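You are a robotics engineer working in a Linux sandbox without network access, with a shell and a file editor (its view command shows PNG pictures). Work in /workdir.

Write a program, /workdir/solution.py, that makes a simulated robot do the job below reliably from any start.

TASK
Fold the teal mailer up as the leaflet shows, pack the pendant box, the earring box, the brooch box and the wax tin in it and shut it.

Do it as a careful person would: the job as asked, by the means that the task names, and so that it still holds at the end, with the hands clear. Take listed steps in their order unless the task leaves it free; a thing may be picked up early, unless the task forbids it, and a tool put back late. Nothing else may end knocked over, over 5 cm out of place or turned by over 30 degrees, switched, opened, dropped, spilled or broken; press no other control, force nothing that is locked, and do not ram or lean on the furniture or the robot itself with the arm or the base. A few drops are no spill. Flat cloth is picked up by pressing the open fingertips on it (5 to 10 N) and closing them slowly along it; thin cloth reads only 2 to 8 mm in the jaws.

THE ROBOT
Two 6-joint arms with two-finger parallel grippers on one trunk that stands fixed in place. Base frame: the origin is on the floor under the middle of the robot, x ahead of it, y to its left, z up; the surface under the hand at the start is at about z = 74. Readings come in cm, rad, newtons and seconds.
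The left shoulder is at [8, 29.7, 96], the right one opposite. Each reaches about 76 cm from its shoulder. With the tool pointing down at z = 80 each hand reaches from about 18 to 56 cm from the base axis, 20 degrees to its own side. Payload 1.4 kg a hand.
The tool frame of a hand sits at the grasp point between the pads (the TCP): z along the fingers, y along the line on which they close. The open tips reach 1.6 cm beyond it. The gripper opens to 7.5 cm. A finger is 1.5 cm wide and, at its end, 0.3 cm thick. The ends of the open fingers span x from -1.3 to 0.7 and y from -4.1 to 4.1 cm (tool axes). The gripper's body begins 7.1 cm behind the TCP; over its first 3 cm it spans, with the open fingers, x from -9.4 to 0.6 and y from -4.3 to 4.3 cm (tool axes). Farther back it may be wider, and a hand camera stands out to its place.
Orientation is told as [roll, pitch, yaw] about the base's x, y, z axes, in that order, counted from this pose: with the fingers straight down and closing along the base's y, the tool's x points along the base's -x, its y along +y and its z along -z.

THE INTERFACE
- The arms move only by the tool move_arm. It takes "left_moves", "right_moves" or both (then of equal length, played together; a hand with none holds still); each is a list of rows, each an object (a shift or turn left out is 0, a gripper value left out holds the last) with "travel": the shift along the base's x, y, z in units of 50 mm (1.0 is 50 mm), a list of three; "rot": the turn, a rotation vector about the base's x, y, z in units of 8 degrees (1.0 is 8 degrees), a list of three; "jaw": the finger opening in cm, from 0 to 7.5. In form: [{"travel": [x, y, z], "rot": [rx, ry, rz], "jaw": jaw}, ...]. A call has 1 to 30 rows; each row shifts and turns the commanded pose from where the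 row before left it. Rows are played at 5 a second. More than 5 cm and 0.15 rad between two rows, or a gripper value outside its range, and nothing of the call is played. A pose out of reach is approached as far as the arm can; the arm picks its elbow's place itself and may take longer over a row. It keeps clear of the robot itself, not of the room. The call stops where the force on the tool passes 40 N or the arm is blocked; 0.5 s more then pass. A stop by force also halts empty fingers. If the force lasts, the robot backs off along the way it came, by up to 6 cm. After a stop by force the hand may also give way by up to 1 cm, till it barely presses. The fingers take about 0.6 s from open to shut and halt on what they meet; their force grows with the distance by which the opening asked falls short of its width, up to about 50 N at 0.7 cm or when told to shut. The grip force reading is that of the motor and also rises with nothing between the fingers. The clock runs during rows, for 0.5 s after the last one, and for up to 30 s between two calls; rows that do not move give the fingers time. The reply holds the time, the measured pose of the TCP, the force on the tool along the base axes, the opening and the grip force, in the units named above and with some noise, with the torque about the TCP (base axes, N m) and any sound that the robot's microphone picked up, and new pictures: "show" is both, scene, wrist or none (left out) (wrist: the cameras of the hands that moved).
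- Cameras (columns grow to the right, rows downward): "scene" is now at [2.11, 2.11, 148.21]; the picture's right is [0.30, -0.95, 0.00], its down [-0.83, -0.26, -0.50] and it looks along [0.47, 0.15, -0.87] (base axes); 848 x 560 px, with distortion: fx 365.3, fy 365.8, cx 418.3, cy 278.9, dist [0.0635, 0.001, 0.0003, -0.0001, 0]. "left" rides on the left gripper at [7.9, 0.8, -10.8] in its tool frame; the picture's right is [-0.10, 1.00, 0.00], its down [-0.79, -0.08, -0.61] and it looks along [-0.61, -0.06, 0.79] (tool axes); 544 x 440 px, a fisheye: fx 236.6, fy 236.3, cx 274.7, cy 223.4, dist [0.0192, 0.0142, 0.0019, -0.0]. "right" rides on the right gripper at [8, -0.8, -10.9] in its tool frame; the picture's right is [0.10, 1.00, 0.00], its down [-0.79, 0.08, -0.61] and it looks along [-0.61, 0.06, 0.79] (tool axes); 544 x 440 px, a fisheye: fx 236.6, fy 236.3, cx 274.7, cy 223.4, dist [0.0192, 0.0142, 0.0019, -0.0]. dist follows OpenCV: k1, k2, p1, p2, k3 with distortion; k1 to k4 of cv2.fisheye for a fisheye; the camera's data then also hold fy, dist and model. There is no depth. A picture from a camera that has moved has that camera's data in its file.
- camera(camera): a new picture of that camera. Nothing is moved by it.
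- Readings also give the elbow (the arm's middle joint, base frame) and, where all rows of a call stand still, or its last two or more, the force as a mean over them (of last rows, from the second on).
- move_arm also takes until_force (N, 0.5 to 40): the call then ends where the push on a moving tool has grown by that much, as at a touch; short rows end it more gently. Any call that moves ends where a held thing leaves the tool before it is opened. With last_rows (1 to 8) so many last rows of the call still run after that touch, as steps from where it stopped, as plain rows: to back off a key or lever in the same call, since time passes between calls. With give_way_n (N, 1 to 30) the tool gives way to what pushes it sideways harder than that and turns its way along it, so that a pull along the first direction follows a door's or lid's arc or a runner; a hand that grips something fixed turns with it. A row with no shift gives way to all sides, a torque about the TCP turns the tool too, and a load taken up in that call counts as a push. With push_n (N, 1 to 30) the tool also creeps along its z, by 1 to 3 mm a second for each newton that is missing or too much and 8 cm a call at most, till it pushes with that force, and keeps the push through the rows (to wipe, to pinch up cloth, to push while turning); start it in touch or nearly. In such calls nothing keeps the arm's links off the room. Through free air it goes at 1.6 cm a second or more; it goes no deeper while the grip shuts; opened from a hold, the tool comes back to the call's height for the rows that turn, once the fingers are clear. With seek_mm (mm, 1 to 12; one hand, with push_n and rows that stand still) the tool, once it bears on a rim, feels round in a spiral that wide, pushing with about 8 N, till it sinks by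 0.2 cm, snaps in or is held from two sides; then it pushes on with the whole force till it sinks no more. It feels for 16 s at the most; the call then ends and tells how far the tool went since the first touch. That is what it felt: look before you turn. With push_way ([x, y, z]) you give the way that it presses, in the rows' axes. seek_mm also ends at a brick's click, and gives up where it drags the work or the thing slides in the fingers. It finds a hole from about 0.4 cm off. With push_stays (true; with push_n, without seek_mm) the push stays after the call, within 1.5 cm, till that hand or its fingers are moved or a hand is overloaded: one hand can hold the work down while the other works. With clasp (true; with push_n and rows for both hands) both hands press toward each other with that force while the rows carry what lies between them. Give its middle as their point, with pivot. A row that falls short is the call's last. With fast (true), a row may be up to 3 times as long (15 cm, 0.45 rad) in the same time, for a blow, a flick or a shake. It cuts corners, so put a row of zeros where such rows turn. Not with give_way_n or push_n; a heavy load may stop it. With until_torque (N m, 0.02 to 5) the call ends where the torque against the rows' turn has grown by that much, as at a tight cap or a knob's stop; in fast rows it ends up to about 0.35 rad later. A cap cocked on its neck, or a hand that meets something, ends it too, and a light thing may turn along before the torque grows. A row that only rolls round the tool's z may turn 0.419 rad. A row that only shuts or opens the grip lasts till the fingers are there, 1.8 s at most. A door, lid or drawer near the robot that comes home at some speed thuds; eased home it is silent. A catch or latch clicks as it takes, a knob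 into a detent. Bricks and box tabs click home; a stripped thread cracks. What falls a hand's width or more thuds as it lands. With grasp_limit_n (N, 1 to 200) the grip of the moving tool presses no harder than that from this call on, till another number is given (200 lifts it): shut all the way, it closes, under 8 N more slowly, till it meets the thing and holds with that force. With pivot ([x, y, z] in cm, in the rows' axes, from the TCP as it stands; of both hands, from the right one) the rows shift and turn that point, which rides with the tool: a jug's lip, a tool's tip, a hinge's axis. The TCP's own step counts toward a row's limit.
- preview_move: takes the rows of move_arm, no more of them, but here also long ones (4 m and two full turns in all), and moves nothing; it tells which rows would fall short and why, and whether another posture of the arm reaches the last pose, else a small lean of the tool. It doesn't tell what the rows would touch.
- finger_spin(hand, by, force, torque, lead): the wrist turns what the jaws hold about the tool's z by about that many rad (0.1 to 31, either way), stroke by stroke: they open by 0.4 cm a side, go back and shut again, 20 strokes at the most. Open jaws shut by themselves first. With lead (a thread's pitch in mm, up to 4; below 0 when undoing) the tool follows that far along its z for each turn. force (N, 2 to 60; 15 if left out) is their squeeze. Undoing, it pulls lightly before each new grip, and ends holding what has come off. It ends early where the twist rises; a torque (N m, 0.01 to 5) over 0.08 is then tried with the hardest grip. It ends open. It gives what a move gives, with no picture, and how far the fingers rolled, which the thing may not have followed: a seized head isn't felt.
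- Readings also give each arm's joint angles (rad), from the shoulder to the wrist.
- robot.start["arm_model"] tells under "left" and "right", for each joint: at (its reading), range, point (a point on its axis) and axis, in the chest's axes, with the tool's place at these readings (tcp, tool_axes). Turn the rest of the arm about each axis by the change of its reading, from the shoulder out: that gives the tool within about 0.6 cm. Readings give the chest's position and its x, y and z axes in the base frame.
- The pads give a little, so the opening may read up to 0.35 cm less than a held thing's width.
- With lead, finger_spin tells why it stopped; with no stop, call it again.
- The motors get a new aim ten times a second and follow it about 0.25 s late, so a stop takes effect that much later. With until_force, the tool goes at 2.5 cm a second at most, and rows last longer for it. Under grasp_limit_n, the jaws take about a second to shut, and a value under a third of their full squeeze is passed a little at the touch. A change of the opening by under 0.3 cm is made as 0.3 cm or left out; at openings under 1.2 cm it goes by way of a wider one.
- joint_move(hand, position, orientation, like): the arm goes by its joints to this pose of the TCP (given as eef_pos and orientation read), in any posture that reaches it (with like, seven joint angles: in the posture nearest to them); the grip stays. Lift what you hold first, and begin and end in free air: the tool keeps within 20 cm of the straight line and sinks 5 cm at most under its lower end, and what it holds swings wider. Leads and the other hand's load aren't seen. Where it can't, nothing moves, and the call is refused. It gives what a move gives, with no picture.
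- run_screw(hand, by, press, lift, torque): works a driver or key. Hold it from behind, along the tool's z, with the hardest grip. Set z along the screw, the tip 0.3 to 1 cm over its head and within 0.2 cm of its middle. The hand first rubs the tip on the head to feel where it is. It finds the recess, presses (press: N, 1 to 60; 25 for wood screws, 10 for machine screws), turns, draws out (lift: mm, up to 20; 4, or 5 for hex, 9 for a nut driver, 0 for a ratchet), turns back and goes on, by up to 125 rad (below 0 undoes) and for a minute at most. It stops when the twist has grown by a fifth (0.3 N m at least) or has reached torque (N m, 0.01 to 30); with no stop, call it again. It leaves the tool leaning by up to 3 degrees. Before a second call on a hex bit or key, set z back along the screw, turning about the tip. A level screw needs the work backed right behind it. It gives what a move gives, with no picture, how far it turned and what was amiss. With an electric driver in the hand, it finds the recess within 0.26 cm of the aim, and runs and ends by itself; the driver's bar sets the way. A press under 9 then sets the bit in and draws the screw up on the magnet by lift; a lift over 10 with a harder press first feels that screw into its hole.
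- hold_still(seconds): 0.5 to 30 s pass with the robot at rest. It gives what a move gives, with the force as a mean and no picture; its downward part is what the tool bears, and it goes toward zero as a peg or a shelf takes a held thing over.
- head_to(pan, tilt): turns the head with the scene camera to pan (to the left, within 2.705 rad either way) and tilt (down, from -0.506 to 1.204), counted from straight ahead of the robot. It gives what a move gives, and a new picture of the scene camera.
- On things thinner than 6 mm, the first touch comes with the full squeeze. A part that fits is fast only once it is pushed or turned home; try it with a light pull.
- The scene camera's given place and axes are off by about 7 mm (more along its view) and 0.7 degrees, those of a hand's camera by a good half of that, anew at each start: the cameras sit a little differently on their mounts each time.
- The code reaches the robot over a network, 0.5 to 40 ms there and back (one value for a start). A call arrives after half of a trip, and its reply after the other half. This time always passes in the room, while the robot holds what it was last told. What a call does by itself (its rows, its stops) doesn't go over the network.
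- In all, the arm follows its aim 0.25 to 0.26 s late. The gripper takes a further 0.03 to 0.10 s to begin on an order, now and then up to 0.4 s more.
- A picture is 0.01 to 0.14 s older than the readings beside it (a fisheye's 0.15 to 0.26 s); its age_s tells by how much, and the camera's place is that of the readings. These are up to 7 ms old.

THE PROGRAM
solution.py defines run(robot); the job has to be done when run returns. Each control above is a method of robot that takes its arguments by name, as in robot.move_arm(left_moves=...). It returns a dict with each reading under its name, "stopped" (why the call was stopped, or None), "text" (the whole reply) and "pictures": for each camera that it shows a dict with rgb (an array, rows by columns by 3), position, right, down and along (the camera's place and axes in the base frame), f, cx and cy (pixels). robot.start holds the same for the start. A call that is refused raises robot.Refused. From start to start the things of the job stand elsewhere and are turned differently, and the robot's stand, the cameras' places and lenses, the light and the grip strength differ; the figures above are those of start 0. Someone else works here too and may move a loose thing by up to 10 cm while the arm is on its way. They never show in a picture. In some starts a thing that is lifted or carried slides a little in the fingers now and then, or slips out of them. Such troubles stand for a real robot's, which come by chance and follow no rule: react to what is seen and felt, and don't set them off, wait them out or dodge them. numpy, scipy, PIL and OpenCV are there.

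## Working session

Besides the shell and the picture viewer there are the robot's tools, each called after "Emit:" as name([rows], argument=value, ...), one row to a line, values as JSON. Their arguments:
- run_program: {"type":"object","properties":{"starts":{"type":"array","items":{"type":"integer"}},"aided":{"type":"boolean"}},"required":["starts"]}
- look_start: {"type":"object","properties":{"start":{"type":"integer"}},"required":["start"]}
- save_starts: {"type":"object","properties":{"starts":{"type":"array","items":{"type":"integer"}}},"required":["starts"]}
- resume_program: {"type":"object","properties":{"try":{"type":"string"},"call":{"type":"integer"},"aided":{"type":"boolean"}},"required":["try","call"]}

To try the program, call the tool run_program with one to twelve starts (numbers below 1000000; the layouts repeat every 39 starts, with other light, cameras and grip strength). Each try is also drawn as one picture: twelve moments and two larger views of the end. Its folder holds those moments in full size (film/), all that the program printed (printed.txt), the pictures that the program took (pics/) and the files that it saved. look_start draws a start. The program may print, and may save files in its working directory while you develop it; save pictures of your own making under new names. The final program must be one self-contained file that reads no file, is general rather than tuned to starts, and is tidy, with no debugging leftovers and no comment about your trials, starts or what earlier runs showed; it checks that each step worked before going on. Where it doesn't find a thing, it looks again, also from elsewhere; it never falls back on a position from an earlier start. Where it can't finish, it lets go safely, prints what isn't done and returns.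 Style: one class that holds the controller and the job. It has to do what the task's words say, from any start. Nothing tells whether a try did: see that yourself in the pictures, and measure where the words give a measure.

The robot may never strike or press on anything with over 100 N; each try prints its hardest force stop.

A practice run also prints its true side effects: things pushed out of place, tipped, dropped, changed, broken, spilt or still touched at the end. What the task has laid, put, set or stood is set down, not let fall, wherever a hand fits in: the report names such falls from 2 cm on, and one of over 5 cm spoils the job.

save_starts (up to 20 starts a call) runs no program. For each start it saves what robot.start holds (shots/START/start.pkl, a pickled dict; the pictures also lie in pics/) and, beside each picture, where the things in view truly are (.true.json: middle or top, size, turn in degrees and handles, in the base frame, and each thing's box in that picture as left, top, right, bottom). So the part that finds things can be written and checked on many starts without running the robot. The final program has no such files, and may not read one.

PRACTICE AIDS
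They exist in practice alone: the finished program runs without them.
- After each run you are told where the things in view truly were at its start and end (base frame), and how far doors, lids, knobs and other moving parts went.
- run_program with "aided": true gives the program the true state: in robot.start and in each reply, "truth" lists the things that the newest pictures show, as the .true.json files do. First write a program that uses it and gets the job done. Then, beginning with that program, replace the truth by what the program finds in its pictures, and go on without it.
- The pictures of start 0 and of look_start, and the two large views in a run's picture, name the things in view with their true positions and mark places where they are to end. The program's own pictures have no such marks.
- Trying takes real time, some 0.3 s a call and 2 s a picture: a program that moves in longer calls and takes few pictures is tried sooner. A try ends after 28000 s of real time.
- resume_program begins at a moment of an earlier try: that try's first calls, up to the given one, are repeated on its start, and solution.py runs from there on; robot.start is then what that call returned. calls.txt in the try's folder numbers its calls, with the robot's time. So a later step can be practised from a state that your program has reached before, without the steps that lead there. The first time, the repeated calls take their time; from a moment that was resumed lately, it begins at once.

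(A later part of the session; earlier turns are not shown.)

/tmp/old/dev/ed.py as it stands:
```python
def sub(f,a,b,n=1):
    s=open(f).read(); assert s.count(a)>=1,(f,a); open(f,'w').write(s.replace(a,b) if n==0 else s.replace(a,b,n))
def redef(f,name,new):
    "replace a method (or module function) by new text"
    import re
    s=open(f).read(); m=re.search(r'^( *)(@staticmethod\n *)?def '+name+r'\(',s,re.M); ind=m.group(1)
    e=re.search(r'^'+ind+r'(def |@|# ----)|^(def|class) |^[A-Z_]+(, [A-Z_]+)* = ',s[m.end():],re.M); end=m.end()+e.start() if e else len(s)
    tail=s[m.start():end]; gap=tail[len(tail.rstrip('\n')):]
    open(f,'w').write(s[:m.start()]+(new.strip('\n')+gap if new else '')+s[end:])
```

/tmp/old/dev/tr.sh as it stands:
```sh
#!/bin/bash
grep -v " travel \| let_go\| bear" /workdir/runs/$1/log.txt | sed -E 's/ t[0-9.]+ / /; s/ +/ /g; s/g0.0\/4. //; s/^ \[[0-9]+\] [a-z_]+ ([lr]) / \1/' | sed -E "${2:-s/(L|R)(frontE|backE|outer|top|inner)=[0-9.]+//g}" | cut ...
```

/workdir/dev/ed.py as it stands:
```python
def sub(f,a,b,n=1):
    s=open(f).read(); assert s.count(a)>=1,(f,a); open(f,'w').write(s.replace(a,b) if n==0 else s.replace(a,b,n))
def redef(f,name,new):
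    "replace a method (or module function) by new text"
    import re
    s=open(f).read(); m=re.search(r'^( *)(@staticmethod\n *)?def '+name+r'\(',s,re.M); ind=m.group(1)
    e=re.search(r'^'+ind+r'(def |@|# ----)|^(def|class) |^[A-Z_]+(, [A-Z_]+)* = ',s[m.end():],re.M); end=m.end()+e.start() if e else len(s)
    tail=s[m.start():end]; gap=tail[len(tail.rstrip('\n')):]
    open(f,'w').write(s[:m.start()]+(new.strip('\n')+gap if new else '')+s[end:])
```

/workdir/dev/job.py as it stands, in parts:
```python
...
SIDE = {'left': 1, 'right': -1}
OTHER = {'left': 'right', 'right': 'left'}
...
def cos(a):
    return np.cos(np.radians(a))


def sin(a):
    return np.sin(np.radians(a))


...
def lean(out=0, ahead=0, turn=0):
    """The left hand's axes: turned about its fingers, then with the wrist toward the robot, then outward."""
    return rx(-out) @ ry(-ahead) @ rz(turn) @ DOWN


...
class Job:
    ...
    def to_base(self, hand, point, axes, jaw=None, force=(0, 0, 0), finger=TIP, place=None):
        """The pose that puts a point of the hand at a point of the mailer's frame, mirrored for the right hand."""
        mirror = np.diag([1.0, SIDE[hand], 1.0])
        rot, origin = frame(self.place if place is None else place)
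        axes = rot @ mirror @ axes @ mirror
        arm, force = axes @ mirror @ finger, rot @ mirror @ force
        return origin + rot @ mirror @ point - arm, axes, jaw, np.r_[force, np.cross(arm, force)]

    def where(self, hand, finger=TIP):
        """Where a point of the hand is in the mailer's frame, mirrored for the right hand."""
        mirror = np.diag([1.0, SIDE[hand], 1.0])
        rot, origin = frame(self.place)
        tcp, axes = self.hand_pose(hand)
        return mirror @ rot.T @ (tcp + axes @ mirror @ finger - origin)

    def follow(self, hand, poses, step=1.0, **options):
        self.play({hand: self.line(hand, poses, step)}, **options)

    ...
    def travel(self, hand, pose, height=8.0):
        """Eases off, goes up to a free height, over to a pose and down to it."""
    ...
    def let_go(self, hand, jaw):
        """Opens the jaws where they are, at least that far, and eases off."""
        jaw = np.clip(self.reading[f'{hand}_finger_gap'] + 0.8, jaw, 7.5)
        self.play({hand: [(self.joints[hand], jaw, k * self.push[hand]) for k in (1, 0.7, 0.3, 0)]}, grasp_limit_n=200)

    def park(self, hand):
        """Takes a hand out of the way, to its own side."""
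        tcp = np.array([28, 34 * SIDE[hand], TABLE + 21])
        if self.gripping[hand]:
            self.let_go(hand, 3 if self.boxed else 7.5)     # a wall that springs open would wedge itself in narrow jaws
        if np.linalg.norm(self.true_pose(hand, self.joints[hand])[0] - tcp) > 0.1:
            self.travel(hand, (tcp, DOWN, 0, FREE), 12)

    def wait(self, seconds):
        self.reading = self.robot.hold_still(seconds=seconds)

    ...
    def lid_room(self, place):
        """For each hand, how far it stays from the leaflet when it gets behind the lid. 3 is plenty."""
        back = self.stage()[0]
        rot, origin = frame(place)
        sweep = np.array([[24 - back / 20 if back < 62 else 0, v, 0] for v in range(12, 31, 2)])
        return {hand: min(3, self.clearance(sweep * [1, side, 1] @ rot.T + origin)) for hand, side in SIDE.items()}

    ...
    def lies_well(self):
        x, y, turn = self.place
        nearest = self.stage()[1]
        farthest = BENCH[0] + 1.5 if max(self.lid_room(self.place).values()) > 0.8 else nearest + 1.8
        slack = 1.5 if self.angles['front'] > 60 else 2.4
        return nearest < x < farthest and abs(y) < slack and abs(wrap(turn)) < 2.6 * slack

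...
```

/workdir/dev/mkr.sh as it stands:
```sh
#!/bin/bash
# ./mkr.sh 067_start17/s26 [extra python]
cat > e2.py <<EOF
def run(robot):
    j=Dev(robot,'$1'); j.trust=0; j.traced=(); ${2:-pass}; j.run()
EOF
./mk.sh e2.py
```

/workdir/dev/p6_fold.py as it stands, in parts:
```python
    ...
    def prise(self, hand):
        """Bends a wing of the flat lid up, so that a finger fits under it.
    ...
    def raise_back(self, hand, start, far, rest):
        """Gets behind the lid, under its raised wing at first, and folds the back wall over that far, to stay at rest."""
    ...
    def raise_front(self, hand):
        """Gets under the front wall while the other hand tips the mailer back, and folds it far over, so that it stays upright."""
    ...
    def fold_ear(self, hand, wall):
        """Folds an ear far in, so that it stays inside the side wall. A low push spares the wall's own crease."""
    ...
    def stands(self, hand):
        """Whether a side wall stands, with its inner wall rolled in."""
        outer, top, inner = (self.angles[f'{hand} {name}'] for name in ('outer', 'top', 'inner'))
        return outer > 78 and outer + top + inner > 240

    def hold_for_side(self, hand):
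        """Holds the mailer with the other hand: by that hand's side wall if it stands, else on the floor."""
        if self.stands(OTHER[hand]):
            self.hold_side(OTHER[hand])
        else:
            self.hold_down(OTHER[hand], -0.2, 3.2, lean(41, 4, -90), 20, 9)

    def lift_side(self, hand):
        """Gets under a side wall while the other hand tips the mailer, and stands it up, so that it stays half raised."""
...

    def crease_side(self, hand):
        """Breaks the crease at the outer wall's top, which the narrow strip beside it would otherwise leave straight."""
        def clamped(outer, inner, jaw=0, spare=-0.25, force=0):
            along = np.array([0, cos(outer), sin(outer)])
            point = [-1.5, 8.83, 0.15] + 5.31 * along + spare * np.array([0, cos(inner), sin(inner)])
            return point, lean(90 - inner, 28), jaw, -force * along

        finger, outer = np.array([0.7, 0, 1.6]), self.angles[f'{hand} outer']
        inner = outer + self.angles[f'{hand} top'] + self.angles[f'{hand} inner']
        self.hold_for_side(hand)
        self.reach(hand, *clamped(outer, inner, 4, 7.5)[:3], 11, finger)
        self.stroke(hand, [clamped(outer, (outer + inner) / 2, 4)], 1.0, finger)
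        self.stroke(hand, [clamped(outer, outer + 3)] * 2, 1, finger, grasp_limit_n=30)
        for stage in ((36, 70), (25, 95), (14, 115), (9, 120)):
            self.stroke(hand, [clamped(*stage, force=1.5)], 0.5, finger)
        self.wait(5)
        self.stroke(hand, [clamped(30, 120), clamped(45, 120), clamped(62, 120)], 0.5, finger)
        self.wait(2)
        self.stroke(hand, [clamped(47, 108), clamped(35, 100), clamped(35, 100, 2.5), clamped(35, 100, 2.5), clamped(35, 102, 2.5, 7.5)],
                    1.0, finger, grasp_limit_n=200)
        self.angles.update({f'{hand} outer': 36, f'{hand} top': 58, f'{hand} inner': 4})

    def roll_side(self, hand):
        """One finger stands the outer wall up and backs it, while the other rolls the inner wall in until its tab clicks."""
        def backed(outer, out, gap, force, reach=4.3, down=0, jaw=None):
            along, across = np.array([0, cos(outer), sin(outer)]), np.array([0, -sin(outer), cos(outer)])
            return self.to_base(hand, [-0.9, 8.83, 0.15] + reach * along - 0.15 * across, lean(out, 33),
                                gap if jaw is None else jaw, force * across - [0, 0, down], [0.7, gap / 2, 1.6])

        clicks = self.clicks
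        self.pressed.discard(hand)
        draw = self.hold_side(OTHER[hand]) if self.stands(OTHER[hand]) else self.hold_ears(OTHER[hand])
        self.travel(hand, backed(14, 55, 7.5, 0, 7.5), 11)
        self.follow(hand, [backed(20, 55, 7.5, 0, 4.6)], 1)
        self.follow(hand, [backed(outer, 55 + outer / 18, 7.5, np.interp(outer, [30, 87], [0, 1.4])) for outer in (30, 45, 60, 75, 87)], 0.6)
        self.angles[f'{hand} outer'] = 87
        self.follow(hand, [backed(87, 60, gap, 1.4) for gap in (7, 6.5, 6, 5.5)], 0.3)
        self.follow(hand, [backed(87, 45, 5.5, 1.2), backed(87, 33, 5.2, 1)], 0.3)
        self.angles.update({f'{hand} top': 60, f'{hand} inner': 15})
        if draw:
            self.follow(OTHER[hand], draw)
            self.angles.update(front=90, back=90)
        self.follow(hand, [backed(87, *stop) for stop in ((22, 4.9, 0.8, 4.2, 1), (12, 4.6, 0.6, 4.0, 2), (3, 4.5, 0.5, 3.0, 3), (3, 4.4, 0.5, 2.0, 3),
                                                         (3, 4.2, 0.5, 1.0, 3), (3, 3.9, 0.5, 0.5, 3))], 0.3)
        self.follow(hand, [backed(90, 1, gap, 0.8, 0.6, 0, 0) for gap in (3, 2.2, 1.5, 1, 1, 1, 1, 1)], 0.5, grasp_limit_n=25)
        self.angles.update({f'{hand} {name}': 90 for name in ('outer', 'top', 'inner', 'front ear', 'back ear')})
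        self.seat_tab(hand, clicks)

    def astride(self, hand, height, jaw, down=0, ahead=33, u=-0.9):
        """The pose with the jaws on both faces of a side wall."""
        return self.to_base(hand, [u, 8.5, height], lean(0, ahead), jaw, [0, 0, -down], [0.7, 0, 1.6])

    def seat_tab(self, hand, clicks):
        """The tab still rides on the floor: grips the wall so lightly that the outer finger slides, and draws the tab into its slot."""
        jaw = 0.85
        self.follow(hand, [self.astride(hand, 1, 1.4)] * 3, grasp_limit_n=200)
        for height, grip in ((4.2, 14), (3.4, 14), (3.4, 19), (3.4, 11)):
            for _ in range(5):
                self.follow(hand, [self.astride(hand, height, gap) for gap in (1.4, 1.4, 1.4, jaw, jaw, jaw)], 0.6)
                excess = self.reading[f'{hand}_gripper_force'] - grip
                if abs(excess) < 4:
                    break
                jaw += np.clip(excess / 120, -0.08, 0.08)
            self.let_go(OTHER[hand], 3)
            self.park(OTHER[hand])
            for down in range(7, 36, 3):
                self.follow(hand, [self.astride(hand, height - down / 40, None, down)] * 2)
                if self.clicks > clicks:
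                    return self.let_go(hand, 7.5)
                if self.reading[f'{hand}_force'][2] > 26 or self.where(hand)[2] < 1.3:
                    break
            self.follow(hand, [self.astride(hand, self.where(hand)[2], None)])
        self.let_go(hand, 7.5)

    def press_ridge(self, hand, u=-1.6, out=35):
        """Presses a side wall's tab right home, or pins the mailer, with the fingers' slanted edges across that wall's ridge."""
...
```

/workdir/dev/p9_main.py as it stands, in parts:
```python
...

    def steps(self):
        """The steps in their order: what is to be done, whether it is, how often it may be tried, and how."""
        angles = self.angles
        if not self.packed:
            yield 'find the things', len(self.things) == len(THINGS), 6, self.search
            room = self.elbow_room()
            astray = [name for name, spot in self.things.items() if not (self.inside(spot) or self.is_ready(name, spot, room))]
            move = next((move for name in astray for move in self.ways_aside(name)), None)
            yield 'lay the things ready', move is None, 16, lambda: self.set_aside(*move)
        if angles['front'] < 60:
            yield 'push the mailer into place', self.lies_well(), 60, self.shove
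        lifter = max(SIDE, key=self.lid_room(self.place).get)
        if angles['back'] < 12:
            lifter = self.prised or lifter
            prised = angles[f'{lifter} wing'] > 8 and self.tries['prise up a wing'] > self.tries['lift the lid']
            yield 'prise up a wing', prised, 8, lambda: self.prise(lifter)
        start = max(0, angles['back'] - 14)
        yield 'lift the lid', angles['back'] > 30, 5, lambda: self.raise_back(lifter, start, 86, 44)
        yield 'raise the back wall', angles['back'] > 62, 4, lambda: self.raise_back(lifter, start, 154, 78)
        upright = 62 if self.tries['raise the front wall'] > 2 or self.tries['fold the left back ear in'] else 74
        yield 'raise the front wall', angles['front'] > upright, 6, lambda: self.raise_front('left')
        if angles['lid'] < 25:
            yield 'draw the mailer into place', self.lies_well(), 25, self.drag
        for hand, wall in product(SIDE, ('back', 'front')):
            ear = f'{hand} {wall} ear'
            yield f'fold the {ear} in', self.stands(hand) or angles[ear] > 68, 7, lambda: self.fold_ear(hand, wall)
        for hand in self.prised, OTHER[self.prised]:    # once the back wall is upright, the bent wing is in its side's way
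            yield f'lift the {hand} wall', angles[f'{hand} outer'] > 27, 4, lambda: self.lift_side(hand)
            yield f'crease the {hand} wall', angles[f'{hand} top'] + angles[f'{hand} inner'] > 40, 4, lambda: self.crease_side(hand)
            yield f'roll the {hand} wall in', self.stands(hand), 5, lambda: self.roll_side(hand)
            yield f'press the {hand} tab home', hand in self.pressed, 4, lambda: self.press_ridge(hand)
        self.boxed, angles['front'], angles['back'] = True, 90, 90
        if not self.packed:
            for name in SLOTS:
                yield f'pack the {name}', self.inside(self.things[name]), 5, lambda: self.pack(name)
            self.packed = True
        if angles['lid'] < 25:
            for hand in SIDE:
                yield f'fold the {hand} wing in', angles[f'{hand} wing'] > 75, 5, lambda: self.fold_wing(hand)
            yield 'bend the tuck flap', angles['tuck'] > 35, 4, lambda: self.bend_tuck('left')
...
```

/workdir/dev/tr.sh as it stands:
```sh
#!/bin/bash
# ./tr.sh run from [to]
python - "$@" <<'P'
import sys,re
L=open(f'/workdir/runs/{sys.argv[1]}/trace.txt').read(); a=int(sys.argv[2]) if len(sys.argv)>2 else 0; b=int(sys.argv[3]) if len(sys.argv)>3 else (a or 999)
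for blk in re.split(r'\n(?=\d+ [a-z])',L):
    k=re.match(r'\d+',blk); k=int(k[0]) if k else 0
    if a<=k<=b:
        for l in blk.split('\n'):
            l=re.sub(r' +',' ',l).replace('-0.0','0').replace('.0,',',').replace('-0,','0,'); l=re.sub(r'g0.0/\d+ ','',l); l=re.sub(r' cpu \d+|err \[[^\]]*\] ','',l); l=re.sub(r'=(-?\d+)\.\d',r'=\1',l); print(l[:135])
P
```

```bash
cd /workdir/dev; python - <<'E'
from ed import *
f='p6_fold.py'
redef(f,'seat_tab','''
    def seat_tab(self, hand, clicks):
        """The tab still rides on the floor: grips the wall lightly and draws it down into its slot, lower down if need be."""
        self.follow(hand, [self.astride(hand, 1, 1.4)] * 3, grasp_limit_n=200)
        for height, grip in ((4.2, 13), (3.4, 12), (3.4, 10)):
            self.follow(hand, [self.astride(hand, height, 1.4)] * 2, 0.6, grasp_limit_n=200)
            self.follow(hand, [self.astride(hand, height, 0)] * 6, grasp_limit_n=grip)
            if height > 4:
                self.let_go(OTHER[hand], 3)
                self.park(OTHER[hand])
            for down in range(7, 32, 3):
                self.follow(hand, [self.astride(hand, height - down / 40, 0, down)] * 2)
                if self.clicks > clicks:
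                    return
                if self.reading[f'{hand}_force'][2] > 26 or self.where(hand)[2] < 1.5:
                    break
            self.follow(hand, [self.astride(hand, height - 0.4, 0)] + [self.astride(hand, height - 0.4, 1.4)] * 3, grasp_limit_n=200)
        self.let_go(hand, 7.5)
''')
redef(f,'crease_side','''
    def crease_side(self, hand):
        """Breaks the crease at the outer wall's top, which the narrow strip beside it would otherwise leave straight."""
        def clamped(outer, inner, jaw=0, spare=-0.25, force=0):
            along = np.array([0, cos(outer), sin(outer)])
            point = [-1.5, 8.83, 0.15] + 5.31 * along + spare * np.array([0, cos(inner), sin(inner)])
            return self.to_base(hand, point, lean(90 - inner, 28), jaw, -force * along, [0.7, 0, 1.6])

        def hooked(v, z, inward, gap):
            return self.to_base(hand, [-1.5, v, z], lean(-inward, 28), gap, finger=[0.7, -gap / 2, 1.6])

        outer = self.angles[f'{hand} outer']
        inner = outer + self.angles[f'{hand} top'] + self.angles[f'{hand} inner']
        self.hold_for_side(hand)
        if inner < 120:
            self.travel(hand, clamped(outer, inner, 4, 7.5), 11)
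            self.follow(hand, [clamped(outer, (outer + inner) / 2, 4)])
            self.follow(hand, [clamped(outer, outer + 3)] * 2, grasp_limit_n=30)
            for stage in ((36, 70), (25, 95)):
                self.follow(hand, [clamped(*stage, force=1.5)], 0.5)
        else:       # the inner wall has been rolled in before, and is drawn out again
            self.travel(hand, hooked(5, 5.3, 12, 7.5), 11)
            self.follow(hand, [hooked(*stop) for stop in ((10.3, 5.3, 18, 7.5), (12.4, 3.8, 22, 6), (13.4, 2.2, 22, 4), (13.5, 2, 22, 2.5))], 0.6)
            self.follow(hand, [clamped(18, 112, 1.2)] + [clamped(18, 112)] * 4, 0.4, grasp_limit_n=30)
        self.follow(hand, [clamped(14, 115, force=1.5), clamped(10, 118, force=1.5)], 0.5)
        self.wait(7)
        self.follow(hand, [clamped(30, 120), clamped(45, 120), clamped(62, 120)], 0.5)
        self.wait(2)
        self.follow(hand, [clamped(47, 108), clamped(35, 100)] + [clamped(35, 100, 2.5)] * 2 + [clamped(35, 102, 2.5, 7.5)], grasp_limit_n=200)
        self.angles.update({f'{hand} outer': 36, f'{hand} top': 58, f'{hand} inner': 4 if inner < 120 else 30})
''')
f='p9_main.py'
s=open(f).read()
a=s.index("        if angles['front'] < 60:\n"); b=s.index("        self.boxed, angles['front']")
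s=s[:a]+'''        if angles['front'] < 60:
            yield 'push the mailer into place', self.lies_well(), 60, self.shove
        if not any(angles[f'{hand} outer'] > 27 for hand in SIDE):
            yield from self.first_steps()
        if angles['lid'] < 25:
            yield 'draw the mailer into place', self.lies_well(), 25, self.drag
        if all(angles[f'{hand} outer'] < 22 or self.stands(hand) for hand in SIDE):
            for hand, wall in product(SIDE, ('back', 'front')):
                ear = f'{hand} {wall} ear'
                enough = 74 if self.tries[f'fold the {ear} in'] < 3 else 68
                yield f'fold the {ear} in', self.stands(hand) or angles[ear] > enough, 7, lambda: self.fold_ear(hand, wall)
        for hand in self.prised, OTHER[self.prised]:    # once the back wall is upright, the bent wing is in its side's way
            lift, crease, roll = f'lift the {hand} wall', f'crease the {hand} wall', f'roll the {hand} wall in'
            bent = angles[f'{hand} top'] + angles[f'{hand} inner'] > 40
            yield lift, angles[f'{hand} outer'] > (18 if bent else 27), 4, lambda: self.lift_side(hand)
            yield crease, self.stands(hand) or bent and self.tries[crease] > self.tries[roll], 6, lambda: self.crease_side(hand)
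            yield roll, self.stands(hand), 5, lambda: self.roll_side(hand)
            yield f'press the {hand} tab home', hand in self.pressed, 4, lambda: self.press_ridge(hand)
'''+s[b:]
s=s.replace('''    def steps(self):''','''    def first_steps(self):
        """The steps that raise the back and the front wall."""
        angles, lifter = self.angles, max(SIDE, key=self.lid_room(self.place).get)
        if angles['back'] < 12:
            lifter = self.prised or lifter
            prised = angles[f'{lifter} wing'] > 8 and self.tries['prise up a wing'] > self.tries['lift the lid']
            yield 'prise up a wing', prised, 8, lambda: self.prise(lifter)
        start = max(0, angles['back'] - 14)
        yield 'lift the lid', angles['back'] > 30, 5, lambda: self.raise_back(lifter, start, 86, 44)
        yield 'raise the back wall', angles['back'] > 62, 4, lambda: self.raise_back(lifter, start, 154, 78)
        upright = 62 if self.tries['raise the front wall'] > 2 or self.tries['fold the left back ear in'] else 74
        yield 'raise the front wall', angles['front'] > upright, 6, lambda: self.raise_front('left')

    def steps(self):''')
open(f,'w').write(s)
E
./mkr.sh 092_start112/s32 "j.traced=('crease','roll'); j.stop_at=34"
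```

```text
(no output)
```

Emit:
resume_program(try="092_start112", call=439, aided=true)

```text
start 112: the program ran to its end; ended at 1120 s after 128 calls; force stops 0; side effects: none; picture: runs/100_start112/film.png
truly, at the start (base frame, cm): teal mailer middle [51.0, -19.0, 74.1], turned 46.0 degrees; pendant box middle [58.0, 4.2, 74.9], turned -121.0 degrees; teal mailer inside top [50.7, -18.7, 74.3], turned 46.0 degrees; earring box middle [69.3, -38.7, 74.9], turned 33.0 degrees; brooch box middle [73.9, -16.8, 74.9], turned 121.0 degrees; wax tin middle [45.9, 11.7, 74.8], turned 162.0 degrees; teal mailer left back ear middle [38.0, -21.4, 74.1], turned to 0.0 degrees (shut 90.0, open 0.0); teal mailer left lid wing middle [33.2, -15.1, 74.1], turned to 0.0 degrees (shut 90.0, open 0.0); teal mailer left wall top middle [40.9, -29.4, 74.1], turned to -0.0 degrees (shut 90.0, open 0.0); teal mailer left inner wall middle [38.9, -31.5, 74.1], turned to 0.0 degrees (shut 90.0, open 0.0); teal mailer left outer wall middle [43.0, -27.2, 74.1], turned to -0.0 degrees (shut 90.0, open 0.0); teal mailer back wall middle [45.4, -13.5, 74.1], turned to -0.0 degrees (shut 90.0, open 0.0); teal mailer lid middle [39.9, -8.2, 74.1], turned to -0.0 degrees (shut 90.0, open 0.0); teal mailer left front ear middle [49.1, -32.0, 74.1], turned to -0.0 degrees (shut 90.0, open 0.0); teal mailer tuck flap middle [34.6, -3.2, 74.1], turned to -0.0 degrees (shut 90.0, open 0.0); teal mailer front wall middle [56.6, -24.4, 74.1], turned to 0.0 degrees (shut 90.0, open 0.0)
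truly, at the end (base frame, cm): teal mailer middle [42.3, 0.2, 74.1], turned -91.0 degrees; pendant box middle [48.6, 30.9, 74.9], turned -75.0 degrees; teal mailer inside top [42.7, 0.2, 74.3], turned -91.0 degrees; earring box middle [52.2, -38.4, 74.9], turned 44.0 degrees; brooch box middle [38.2, -40.4, 74.9], turned 54.0 degrees; wax tin middle [38.0, 31.0, 74.8], turned -167.0 degrees; teal mailer right inner wall middle [42.1, -17.2, 74.3], turned to 0.6 degrees (shut 90.0, open 0.0); teal mailer left wall top middle [42.5, 12.3, 78.7], turned to 41.6 degrees (shut 90.0, open 0.0); teal mailer right wall top middle [42.1, -14.3, 74.2], turned to 0.7 degrees (shut 90.0, open 0.0); teal mailer left inner wall middle [42.5, 9.8, 79.7], turned to 69.8 degrees (shut 90.0, open 0.0); teal mailer left front ear middle [39.1, 9.2, 77.0], turned to 79.1 degrees (shut 90.0, open 0.0); teal mailer right front ear middle [38.8, -8.5, 77.0], turned to 82.2 degrees (shut 90.0, open 0.0); teal mailer left outer wall middle [42.5, 10.7, 76.3], turned to 52.0 degrees (shut 90.0, open 0.0); teal mailer right outer wall middle [42.2, -11.3, 74.2], turned to 0.7 degrees (shut 90.0, open 0.0); teal mailer left lid wing middle [48.9, 9.6, 84.4], turned to 16.1 degrees (shut 90.0, open 0.0); teal mailer right lid wing middle [49.1, -9.5, 84.4], turned to 0.1 degrees (shut 90.0, open 0.0)
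truly, parts that move: teal mailer left back ear turns from 90 (shut) to 0 (open) degrees: 0 at the start, 0 to 90 on the way, 80.5 at the end; teal mailer left lid wing turns from 90 (shut) to 0 (open) degrees: 0 at the start, 0 to 16.3 on the way, 16.1 at the end; teal mailer left wall top turns from 90 (shut) to 0 (open) degrees: -0 at the start, -0 to 73.6 on the way, 41.6 at the end; teal mailer left inner wall turns from 90 (shut) to 0 (open) degrees: 0 at the start, 0 to 123.9 on the way, 69.8 at the end; teal mailer left outer wall turns from 90 (shut) to 0 (open) degrees: -0 at the start, -0 to 90.6 on the way, 52 at the end; teal mailer back wall turns from 90 (shut) to 0 (open) degrees: -0 at the start, -0 to 81.9 on the way, 80.4 at the end; teal mailer lid turns from 90 (shut) to 0 (open) degrees: -0 at the start, -0.8 to -0 on the way, -0 at the end; teal mailer left front ear turns from 90 (shut) to 0 (open) degrees: -0 at the start, -0 to 90 on the way, 79.1 at the end
Not done: crease the left wall, and all that follows it (stop here).
```

```bash
cd /workdir/dev; ./tr.sh 100_start112 | sed 's/ o [-0-9.,]* F[-0-9,]*//' | head -48
```

```text
33 crease the left wall #1
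 441 travel r -0.6,2.7,1.6 e-0.5,-0.1,0.0 F0,0,1 front=80 back=79 LfrontE=79 RfrontE=83 LbackE=78 RbackE=69 41.9 -0.1 0.0
 443 bear r -0.7,3,0.5 e-0.6,0.2,-0.2 F0,0,8 
 445 bear r -1,3.1,0.2 e-0.9,0.3,-0.5 F-1,0,19 
 447 travel l -1.2,8.4,6.6 e-0.2,-0.2,0.3 g7.5/0 F0,0,1 Louter=52 Ltop=40 Linner=69
 449 crease l -1.2,14.4,3.0 e-0.1,-0.1,0.3 g2.5/0 F-2,1,-0 Louter=19 Ltop=33 Linner=64
 451 crease l -1.2,14,2.1 e-0.1,0.1,0.3 g0.3/29 F0,1,0 Louter=17 Ltop=53 Linner=43
 453 crease l -1.2,14,1.5 e-0.1,-0.1,0.5 g0.3/28 F-3,3,2 Louter=11 Ltop=65
 456 crease l -1.1,11.4,5.1 e-0.1,0.1,0.3 g0.3/28 F-2,2,-2 LfrontE=80 LbackE=80 Louter=59 Ltop=29 Linner=32
 459 crease l -1.3,11.5,10.9 e-0.2,-0.1,0.2 g2.6/0 F0,1,-1 LfrontE=79 Ltop=34 Linner=51 Lwing=16
 [465] t1028 P[42.1 -0.1 -0.1] | Louter=30 Ltop=35 Linner=52 | BAD Ltop 54/35, Linner 34/52 | fit 0.017
34 roll the left wall in #1
 467 travel r -0.5,7.1,6.7 e-0.4,-0.3,0 g5.0/0 F-2,-1,1 
 469 bear r -0.4,7.3,5.3 e-0.3,-0.1,-0.1 g5.0/0 F0,-1,5 
 471 bear r -0.4,7.5,5.0 e-0.3,0.1,-0.5 g5.0/0 F2,-1,16 front=84 back=77 RfrontE=81
 473 travel l -0.4,14.2,5.3 e0,0,0.3 g7.5/0 F0,0,2 LbackE=77 Louter=29
 475 roll_s l -0.6,11.2,5.1 e-0.1,-0.1,0.3 g7.5/0 F0,0,1 
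 477 roll_s l -0.6,7.5,8.0 e-0.2,-0.1,0.2 g7.5/0 F-1,2,-0 LfrontE=88 LbackE=87 RbackE=67 Louter=84
 479 roll_s l -0.6,7.8,7.3 e-0.2,-0.2,0.3 g5.5/0 F-2,2,2 Louter=86
 481 roll_s l -0.6,7.1,6.4 e-0.1,-0.1,0.3 g5.2/0 F-1,2,-0 Louter=84
 483 roll_s r -0.8,7.5,4.5 e-0.7,0.1,-0.2 g2.2/0 F2,-4,21 RfrontE=79
 485 roll_s l -0.9,7.1,1.3 e-0.4,0,0.3 g3.8/1 F0,0,3 front=91 RfrontE=83 Louter=87 Ltop=39 Linner=105
 487 roll_s l -0.8,8.4,1.2 e-0.3,-0.1,0.2 g0.9/32 F2,-3,-4 RfrontE=85 LbackE=90 Louter=90 Ltop=55 Linner=123
 489 seat_t l -0.7,8.3,1.5 e-0.2,-0.2,0.2 g1.4/1 F0,-1,-1 Linner=116
 491 seat_t l -0.7,8.1,4.7 e-0.2,-0.4,0.2 g1.4/1 F0,-2,-2 RfrontE=91 Router=5 Linner=111
 493 seat_t l -0.9,8.2,4.6 e-0.4,-0.3,0.2 g1.0/11 F0,-1,1 Linner=119
 495 let_go r -0.5,7.2,5.1 e-0.4,-0.2,0.5 g3.0/0 F2,-1,-0 RfrontE=83 Router=3 Ltop=57 41.6 0.2 0.0
 498 seat_t l -2,9.1,3.7 e-1.5,0.6,-0.6 g0.9/10 F0,1,2 back=81 Ltop=61 40.4 0.5 0.0
 500 seat_t l -2.3,9.1,3.3 e-1.8,0.6,-1.0 g0.9/11 F-1,0,2 Linner=118
 502 seat_t l -2.5,9.2,3.0 e-2,0.7,-1.1 g0.9/11 F-1,-1,10 
 504 seat_t l -2.5,9.2,3.0 e-2,0.7,-1.1 g0.9/11 F0,0,14 front=90
 506 seat_t l -2.6,9.3,2.8 e-2.1,0.8,-1.2 g0.9/12 F-2,1,17 front=87 Ltop=68 Linner=111
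 508 seat_t l -2.7,9.3,2.6 e-2.2,0.8,-1.4 g0.9/12 F0,1,19 Ltop=70 Linner=109
 510 seat_t l -2.9,9.4,2.2 e-2.4,0.9,-1.6 g0.9/13 F1,-1,18 
 512 seat_t l -3,9.5,2.0 e-2.5,1,-1.8 g0.9/13 F0,-1,19 Ltop=72
 514 seat_t l -3.1,9.5,1.6 e-2.7,1,-2.1 g0.9/14 F2,-1,19 Linner=106
 516 seat_t l -0.8,8.4,4.4 e-0.3,-0.1,0.3 g1.3/2 F-1,1,-0 front=82 Ltop=60 Linner=112 41.5 0.2 1.0
 518 seat_t l -0.7,8.4,4.1 e-0.2,-0.1,0.5 g1.3/1 F0,0,1 
 520 seat_t l -0.8,8.4,4.0 e-0.3,-0.1,0.3 g0.9/14 F1,0,1 Ltop=63 Linner=116
 522 seat_t l -1.2,8.7,3.5 e-0.7,0.2,0 g0.9/14 F-2,1,5 41.1 0.1 0.0
 524 seat_t l -1.7,8.8,2.9 e-1.2,0.3,-0.5 g0.9/14 F0,-1,4 
 526 seat_t l -2.1,8.9,2.4 e-1.6,0.4,-0.9 g0.9/14 F0,0,4 40.8 0.3 0.0
 528 seat_t l -2.2,9,2.4 e-1.8,0.5,-0.9 g0.9/14 F0,-2,13 
 530 seat_t l -2.3,9.1,2.2 e-1.9,0.6,-1.0 g0.9/14 F-1,-1,19 
 532 seat_t l -2.5,9.2,2.0 e-2.1,0.7,-1.1 g0.9/15 F-1,-1,21 Ltop=70 Linner=110
 534 seat_t l -2.7,9.3,1.5 e-2.2,0.8,-1.5 g0.9/10 F2,-1,14 RfrontE=82 Ltop=72 Linner=107
 536 seat_t l -3,9.4,1.2 e-2.5,0.9,-1.8 g0.9/10 F3,-2,15 
 538 seat_t l -0.7,8.4,3.5 e-0.2,-0.1,0.2 g1.3/1 F-1,1,-0 Ltop=60 Linner=112 42.0 0.0 0.0
```

```bash
cd /workdir/dev; python - <<'E'
from ed import *
f='p6_fold.py'
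sub(f,'''            for stage in ((36, 70), (25, 95)):
''','''            for stage in ((36, 70), (25, 95), (16, 105)):
''')
sub(f,'''(12.4, 3.8, 22, 6), (13.4, 2.2, 22, 4), (13.5, 2, 22, 2.5))], 0.6)
            self.follow(hand, [clamped(18, 112, 1.2)] + [clamped(18, 112)] * 4, 0.4, grasp_limit_n=30)
        self.follow(hand, [clamped(14, 115, force=1.5), clamped(10, 118, force=1.5)], 0.5)
        self.wait(7)
        self.follow(hand, [clamped(30, 120), clamped(45, 120), clamped(62, 120)], 0.5)
''','''(12.4, 3.8, 20, 6), (13.2, 2.2, 18, 3))], 0.6)
        self.follow(hand, [hooked(13.3, 1.6, 16, 1.6)] * 2 + [hooked(13.3, 0.3, 16, 1.6, 4)] * 2, 0.4, grasp_limit_n=200)
        self.follow(hand, [hooked(13.95, 0.3, 16, 0, 4)] * 3, 0.3)
        self.wait(7)
        self.follow(hand, [clamped(15, 112), clamped(30, 120), clamped(45, 120), clamped(62, 120)], 0.5)
''')
sub(f,'''        def hooked(v, z, inward, gap):
            return self.to_base(hand, [-1.5, v, z], lean(-inward, 28), gap, finger=[0.7, -gap / 2, 1.6])
''','''        def hooked(v, z, inward, gap, down=0):
            return self.to_base(hand, [-1.5, v, z], lean(-inward, 28), gap, [0, 0, -down], [0.7, -gap / 2, 1.6])
''')
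E
./mkr.sh 092_start112/s32 "j.traced=('crease','roll'); j.stop_at=34"
```

```text
(no output)
```

Emit:
resume_program(try="092_start112", call=439, aided=true)

```text
start 112: the program ran to its end; ended at 1118 s after 122 calls; force stops 0; side effects: none; picture: runs/101_start112/film.png
truly, at the start (base frame, cm): teal mailer middle [51.0, -19.0, 74.1], turned 46.0 degrees; pendant box middle [58.0, 4.2, 74.9], turned -121.0 degrees; teal mailer inside top [50.7, -18.7, 74.3], turned 46.0 degrees; earring box middle [69.3, -38.7, 74.9], turned 33.0 degrees; brooch box middle [73.9, -16.8, 74.9], turned 121.0 degrees; wax tin middle [45.9, 11.7, 74.8], turned 162.0 degrees; teal mailer left back ear middle [38.0, -21.4, 74.1], turned to 0.0 degrees (shut 90.0, open 0.0); teal mailer left lid wing middle [33.2, -15.1, 74.1], turned to 0.0 degrees (shut 90.0, open 0.0); teal mailer left wall top middle [40.9, -29.4, 74.1], turned to -0.0 degrees (shut 90.0, open 0.0); teal mailer left inner wall middle [38.9, -31.5, 74.1], turned to 0.0 degrees (shut 90.0, open 0.0); teal mailer left outer wall middle [43.0, -27.2, 74.1], turned to -0.0 degrees (shut 90.0, open 0.0); teal mailer back wall middle [45.4, -13.5, 74.1], turned to -0.0 degrees (shut 90.0, open 0.0); teal mailer lid middle [39.9, -8.2, 74.1], turned to -0.0 degrees (shut 90.0, open 0.0); teal mailer left front ear middle [49.1, -32.0, 74.1], turned to -0.0 degrees (shut 90.0, open 0.0); teal mailer tuck flap middle [34.6, -3.2, 74.1], turned to -0.0 degrees (shut 90.0, open 0.0); teal mailer front wall middle [56.6, -24.4, 74.1], turned to 0.0 degrees (shut 90.0, open 0.0)
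truly, at the end (base frame, cm): teal mailer middle [42.7, 0.2, 74.1], turned -91.0 degrees; pendant box middle [48.6, 30.9, 74.9], turned -75.0 degrees; teal mailer inside top [43.1, 0.2, 74.3], turned -91.0 degrees; earring box middle [52.2, -38.4, 74.9], turned 44.0 degrees; brooch box middle [38.2, -40.4, 74.9], turned 54.0 degrees; wax tin middle [38.0, 31.0, 74.8], turned -167.0 degrees; teal mailer right inner wall middle [42.3, -17.2, 74.4], turned to 1.2 degrees (shut 90.0, open 0.0); teal mailer left wall top middle [43.0, 12.2, 78.7], turned to 40.5 degrees (shut 90.0, open 0.0); teal mailer right wall top middle [42.3, -14.3, 74.2], turned to 1.2 degrees (shut 90.0, open 0.0); teal mailer left inner wall middle [43.0, 9.8, 79.8], turned to 70.0 degrees (shut 90.0, open 0.0); teal mailer left front ear middle [39.5, 9.2, 77.0], turned to 79.2 degrees (shut 90.0, open 0.0); teal mailer right front ear middle [39.1, -8.5, 77.0], turned to 83.3 degrees (shut 90.0, open 0.0); teal mailer left outer wall middle [43.0, 10.6, 76.3], turned to 52.1 degrees (shut 90.0, open 0.0); teal mailer right outer wall middle [42.4, -11.3, 74.2], turned to 0.6 degrees (shut 90.0, open 0.0); teal mailer right lid wing middle [49.5, -9.6, 84.4], turned to 0.1 degrees (shut 90.0, open 0.0); teal mailer left lid wing middle [49.5, 9.5, 84.4], turned to 16.1 degrees (shut 90.0, open 0.0)
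truly, parts that move: teal mailer left back ear turns from 90 (shut) to 0 (open) degrees: 0 at the start, 0 to 90.5 on the way, 80.9 at the end; teal mailer left lid wing turns from 90 (shut) to 0 (open) degrees: 0 at the start, 0 to 16.2 on the way, 16.1 at the end; teal mailer left wall top turns from 90 (shut) to 0 (open) degrees: -0 at the start, -0 to 65.3 on the way, 40.5 at the end; teal mailer left inner wall turns from 90 (shut) to 0 (open) degrees: 0 at the start, 0 to 120.3 on the way, 70 at the end; teal mailer left outer wall turns from 90 (shut) to 0 (open) degrees: -0 at the start, -0 to 90.5 on the way, 52.1 at the end; teal mailer back wall turns from 90 (shut) to 0 (open) degrees: -0 at the start, -0 to 81.1 on the way, 80.1 at the end; teal mailer lid turns from 90 (shut) to 0 (open) degrees: -0 at the start, -0.4 to 0.1 on the way, 0.1 at the end; teal mailer left front ear turns from 90 (shut) to 0 (open) degrees: -0 at the start, -0 to 90 on the way, 79.2 at the end
Not done: crease the left wall, and all that follows it (stop here).
```

```bash
cd /workdir/dev; ./tr.sh 101_start112 | sed 's/ o [-0-9.,]* F[-0-9,]*//' | grep -v "bear\|travel" | head -32
```

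```text
33 crease the left wall #1
 449 crease l -1.2,14.5,3.3 e-0.1,-0.1,0.4 g3.0/0 F1,0,-0 Louter=29 Ltop=30 Linner=55
 451 crease l -1.5,14,0.8 e-0.5,0,0.1 g1.6/0 F0,1,1 Louter=5 Ltop=35 Linner=61
 453 crease l -1.6,14.4,0.6 e-0.5,0.5,0.1 g0.2/56 F-1,2,2 Louter=1 Ltop=41 Linner=64
 456 crease l -1.4,11.6,5.1 e-0.4,0.3,0.3 g0.2/56 F-3,4,0 Louter=56 Ltop=28 Linner=36
 459 crease l -1.2,11.5,10.9 e-0.2,0,0.1 g2.5/0 F0,0,-1 Ltop=31 Linner=55 Lwing=16
 [465] t1028 P[42.1 -0.1 -0.1] | Louter=25 Ltop=32 Linner=55 | BAD Ltop 53/32, Linner 34/55 | fit 0.016
34 roll the left wall in #1
 475 roll_s l -0.6,11.4,4.9 e-0.1,0.2,0.1 g7.5/0 F-2,4,3 Louter=23
 477 roll_s l -0.4,7.4,8.4 e0.1,-0.1,0.6 g7.5/0 F-1,2,1 LfrontE=88 LbackE=88 RbackE=71 Louter=84
 479 roll_s l -0.5,7.6,8.0 e0,-0.5,1.0 g5.5/0 F-1,2,4 Louter=87 Ltop=35
 481 roll_s l -0.3,6.4,7.1 e0.2,-0.7,1.0 g5.2/0 F0,1,2 LbackE=90 Louter=90 Ltop=42
 483 roll_s r -0.9,7.5,4.4 e-0.8,0.2,-0.3 g2.2/0 F1,-5,19 
 485 roll_s l -1,7,1.0 e-0.5,0,0.0 g4.0/0 F-2,1,0 front=91 RfrontE=87 Ltop=49 Linner=96
 487 roll_s l -0.9,8.4,1.2 e-0.4,-0.1,0.2 g0.9/33 F-1,-1,0 Ltop=59 Linner=120
 489 seat_t l -0.8,8.3,1.5 e-0.3,-0.2,0.2 g1.4/0 F-1,-1,-1 Linner=114
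 491 seat_t l -0.7,8.1,4.7 e-0.2,-0.4,0.2 g1.4/1 F0,0,-3 RfrontE=93 Router=4 Ltop=57 Linner=109
 493 seat_t l -0.9,8.2,4.6 e-0.4,-0.3,0.2 g1.0/11 F-1,-2,-0 Linner=118
 495 let_go r -0.5,7,5.1 e-0.4,-0.3,0.5 g3.0/0 F0,1,1 RfrontE=89 RbackE=68
 498 seat_t l -1.8,9.1,3.8 e-1.4,0.6,-0.5 g0.9/9 F0,-1,1 front=89 back=80 RfrontE=83 Ltop=61 40.9 0.5 0.0
 500 seat_t l -2.1,9.1,3.4 e-1.6,0.6,-0.9 g0.9/10 F0,0,3 
 502 seat_t l -2.3,9.2,3.3 e-1.8,0.7,-0.9 g0.9/10 F-1,-1,10 
 504 seat_t l -2.3,9.2,3.1 e-1.9,0.7,-1.0 g0.9/11 F-2,2,14 Linner=116
 506 seat_t l -2.4,9.3,2.9 e-2,0.8,-1.1 g0.9/10 F0,0,15 Ltop=63
 508 seat_t l -2.5,9.3,2.5 e-2,0.8,-1.4 g0.9/11 F1,0,16 
 510 seat_t l -2.7,9.4,2.2 e-2.2,0.9,-1.6 g0.9/11 F1,0,16 
 512 seat_t l -2.8,9.5,1.9 e-2.3,1,-1.9 g0.9/11 F3,-2,16 Linner=115
 514 seat_t l -2.9,9.5,1.6 e-2.4,1,-2.1 g0.9/12 F4,-3,17 Ltop=65
 516 seat_t l -0.7,8.5,4.3 e-0.2,0,0.2 g1.4/2 F-1,0,1 front=82 Ltop=59 Linner=110 41.7 0.3 1.0
 518 seat_t l -0.7,8.5,4.0 e-0.2,0,0.3 g1.4/1 F-1,1,1 
 520 seat_t l -0.7,8.5,4.0 e-0.2,0,0.3 g0.9/8 F-1,0,-0 Ltop=62 Linner=117 41.7 0.0 1.0
 522 seat_t l -1.4,8.8,3.1 e-0.9,0.3,-0.4 g0.9/8 F0,0,3 41.3 0.1 0.0
```

```bash
cd /workdir/dev; python - <<'E'
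from ed import *
f='p6_fold.py'
redef(f,'crease_side','''
    def crease_side(self, hand):
        """Breaks the crease at the outer wall's top, which the narrow strip beside it would otherwise leave straight."""
        def clamped(outer, inner, jaw=0, spare=-0.25, force=0):
            along = np.array([0, cos(outer), sin(outer)])
            point = [-1.5, 8.83, 0.15] + 5.31 * along + spare * np.array([0, cos(inner), sin(inner)])
            return self.to_base(hand, point, lean(90 - inner, 28), jaw, -force * along, [0.7, 0, 1.6])

        def hooked(v, z, inward, gap):
            return self.to_base(hand, [-1.5, v, z], lean(-inward, 28), gap, finger=[0.7, -gap / 2, 1.6])

        outer = self.angles[f'{hand} outer']
        inner = outer + self.angles[f'{hand} top'] + self.angles[f'{hand} inner']
        self.hold_for_side(hand)
        if inner < 120:
            self.travel(hand, clamped(outer, inner, 4, 7.5), 11)
            self.follow(hand, [clamped(outer, (outer + inner) / 2, 4)])
            self.follow(hand, [clamped(outer, outer + 3)] * 2, grasp_limit_n=30)
        else:       # the inner wall has been rolled in before: it is drawn out and straightened first
            self.travel(hand, hooked(5, 5.3, 12, 7.5), 11)
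            self.follow(hand, [hooked(10.3, 5.3, 18, 7.5), hooked(12.4, 3.8, 22, 6), hooked(13.3, 2.6, 22, 2.5)], 0.6)
            self.follow(hand, [clamped(*stage, 0, 0.9) for stage in ((18, 112), (18, 112), (35, 80), (47, 38))], 0.5)
            self.wait(4)
            self.follow(hand, [clamped(47, 48, 1.8, 0.9)] * 2 + [clamped(47, 50, 1.8, -0.6)] * 2 + [clamped(47, 50, 0, -0.6)] * 3, 0.4)
        for stage in ((36, 70), (25, 95), (14, 115), (10, 118)):
            self.follow(hand, [clamped(*stage, force=1.5)], 0.5)
        self.wait(7)
        self.follow(hand, [clamped(30, 120), clamped(45, 120), clamped(62, 120)], 0.5)
        self.wait(2)
        self.follow(hand, [clamped(47, 108), clamped(35, 100)] + [clamped(35, 100, 2.5)] * 2 + [clamped(35, 102, 2.5, 7.5)], grasp_limit_n=200)
        self.angles.update({f'{hand} outer': 36, f'{hand} top': 58, f'{hand} inner': 4 if inner < 120 else 25})
''')
E
./mkr.sh 092_start112/s32 "j.traced=('crease','roll'); j.stop_at=34"
```

```text
(no output)
```

Emit:
resume_program(try="092_start112", call=439, aided=true)

```text
start 112: the program ran to its end; ended at 1101 s after 86 calls; force stops 0; side effects: none; picture: runs/102_start112/film.png
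truly, at the start (base frame, cm): teal mailer middle [51.0, -19.0, 74.1], turned 46.0 degrees; pendant box middle [58.0, 4.2, 74.9], turned -121.0 degrees; teal mailer inside top [50.7, -18.7, 74.3], turned 46.0 degrees; earring box middle [69.3, -38.7, 74.9], turned 33.0 degrees; brooch box middle [73.9, -16.8, 74.9], turned 121.0 degrees; wax tin middle [45.9, 11.7, 74.8], turned 162.0 degrees; teal mailer left back ear middle [38.0, -21.4, 74.1], turned to 0.0 degrees (shut 90.0, open 0.0); teal mailer left lid wing middle [33.2, -15.1, 74.1], turned to 0.0 degrees (shut 90.0, open 0.0); teal mailer left wall top middle [40.9, -29.4, 74.1], turned to -0.0 degrees (shut 90.0, open 0.0); teal mailer left inner wall middle [38.9, -31.5, 74.1], turned to 0.0 degrees (shut 90.0, open 0.0); teal mailer left outer wall middle [43.0, -27.2, 74.1], turned to -0.0 degrees (shut 90.0, open 0.0); teal mailer back wall middle [45.4, -13.5, 74.1], turned to -0.0 degrees (shut 90.0, open 0.0); teal mailer lid middle [39.9, -8.2, 74.1], turned to -0.0 degrees (shut 90.0, open 0.0); teal mailer left front ear middle [49.1, -32.0, 74.1], turned to -0.0 degrees (shut 90.0, open 0.0); teal mailer tuck flap middle [34.6, -3.2, 74.1], turned to -0.0 degrees (shut 90.0, open 0.0); teal mailer front wall middle [56.6, -24.4, 74.1], turned to 0.0 degrees (shut 90.0, open 0.0)
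truly, at the end (base frame, cm): teal mailer middle [39.6, 1.3, 74.1], turned -91.0 degrees; pendant box middle [48.6, 30.9, 74.9], turned -75.0 degrees; teal mailer inside top [40.0, 1.3, 74.3], turned -91.0 degrees; earring box middle [52.2, -38.4, 74.9], turned 44.0 degrees; brooch box middle [38.2, -40.4, 74.9], turned 54.0 degrees; wax tin middle [38.0, 31.0, 74.8], turned -167.0 degrees; teal mailer right inner wall middle [39.2, -16.1, 74.3], turned to 0.8 degrees (shut 90.0, open 0.0); teal mailer left lid wing middle [44.9, 10.7, 84.5], turned to 16.2 degrees (shut 90.0, open 0.0); teal mailer right wall top middle [39.3, -13.2, 74.2], turned to 1.1 degrees (shut 90.0, open 0.0); teal mailer left wall top middle [39.8, 9.8, 79.5], turned to 82.6 degrees (shut 90.0, open 0.0); teal mailer right lid wing middle [44.9, -8.4, 84.5], turned to 0.1 degrees (shut 90.0, open 0.0); teal mailer left outer wall middle [39.8, 10.2, 76.8], turned to 89.5 degrees (shut 90.0, open 0.0); teal mailer right front ear middle [36.4, -7.4, 76.7], turned to 83.5 degrees (shut 90.0, open 0.0); teal mailer left inner wall middle [39.8, 9.4, 77.0], turned to 96.5 degrees (shut 90.0, open 0.0); teal mailer right outer wall middle [39.3, -10.2, 74.2], turned to 0.6 degrees (shut 90.0, open 0.0); teal mailer right back ear middle [42.6, -8.3, 76.7], turned to 62.8 degrees (shut 90.0, open 0.0)
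truly, parts that move: teal mailer left back ear turns from 90 (shut) to 0 (open) degrees: 0 at the start, 0 to 91.6 on the way, 89.4 at the end; teal mailer left lid wing turns from 90 (shut) to 0 (open) degrees: 0 at the start, 0 to 16.2 on the way, 16.2 at the end; teal mailer left wall top turns from 90 (shut) to 0 (open) degrees: -0 at the start, -0 to 96.3 on the way, 82.6 at the end; teal mailer left inner wall turns from 90 (shut) to 0 (open) degrees: 0 at the start, -14.2 to 109.5 on the way, 96.5 at the end; teal mailer left outer wall turns from 90 (shut) to 0 (open) degrees: -0 at the start, -0 to 90.4 on the way, 89.5 at the end; teal mailer back wall turns from 90 (shut) to 0 (open) degrees: -0 at the start, -0 to 88.1 on the way, 88.1 at the end; teal mailer lid turns from 90 (shut) to 0 (open) degrees: -0 at the start, -0.6 to -0 on the way, -0.6 at the end; teal mailer left front ear turns from 90 (shut) to 0 (open) degrees: -0 at the start, -0 to 90 on the way, 89.4 at the end
Not done: draw the mailer into place, and all that follows it (stop here).
```

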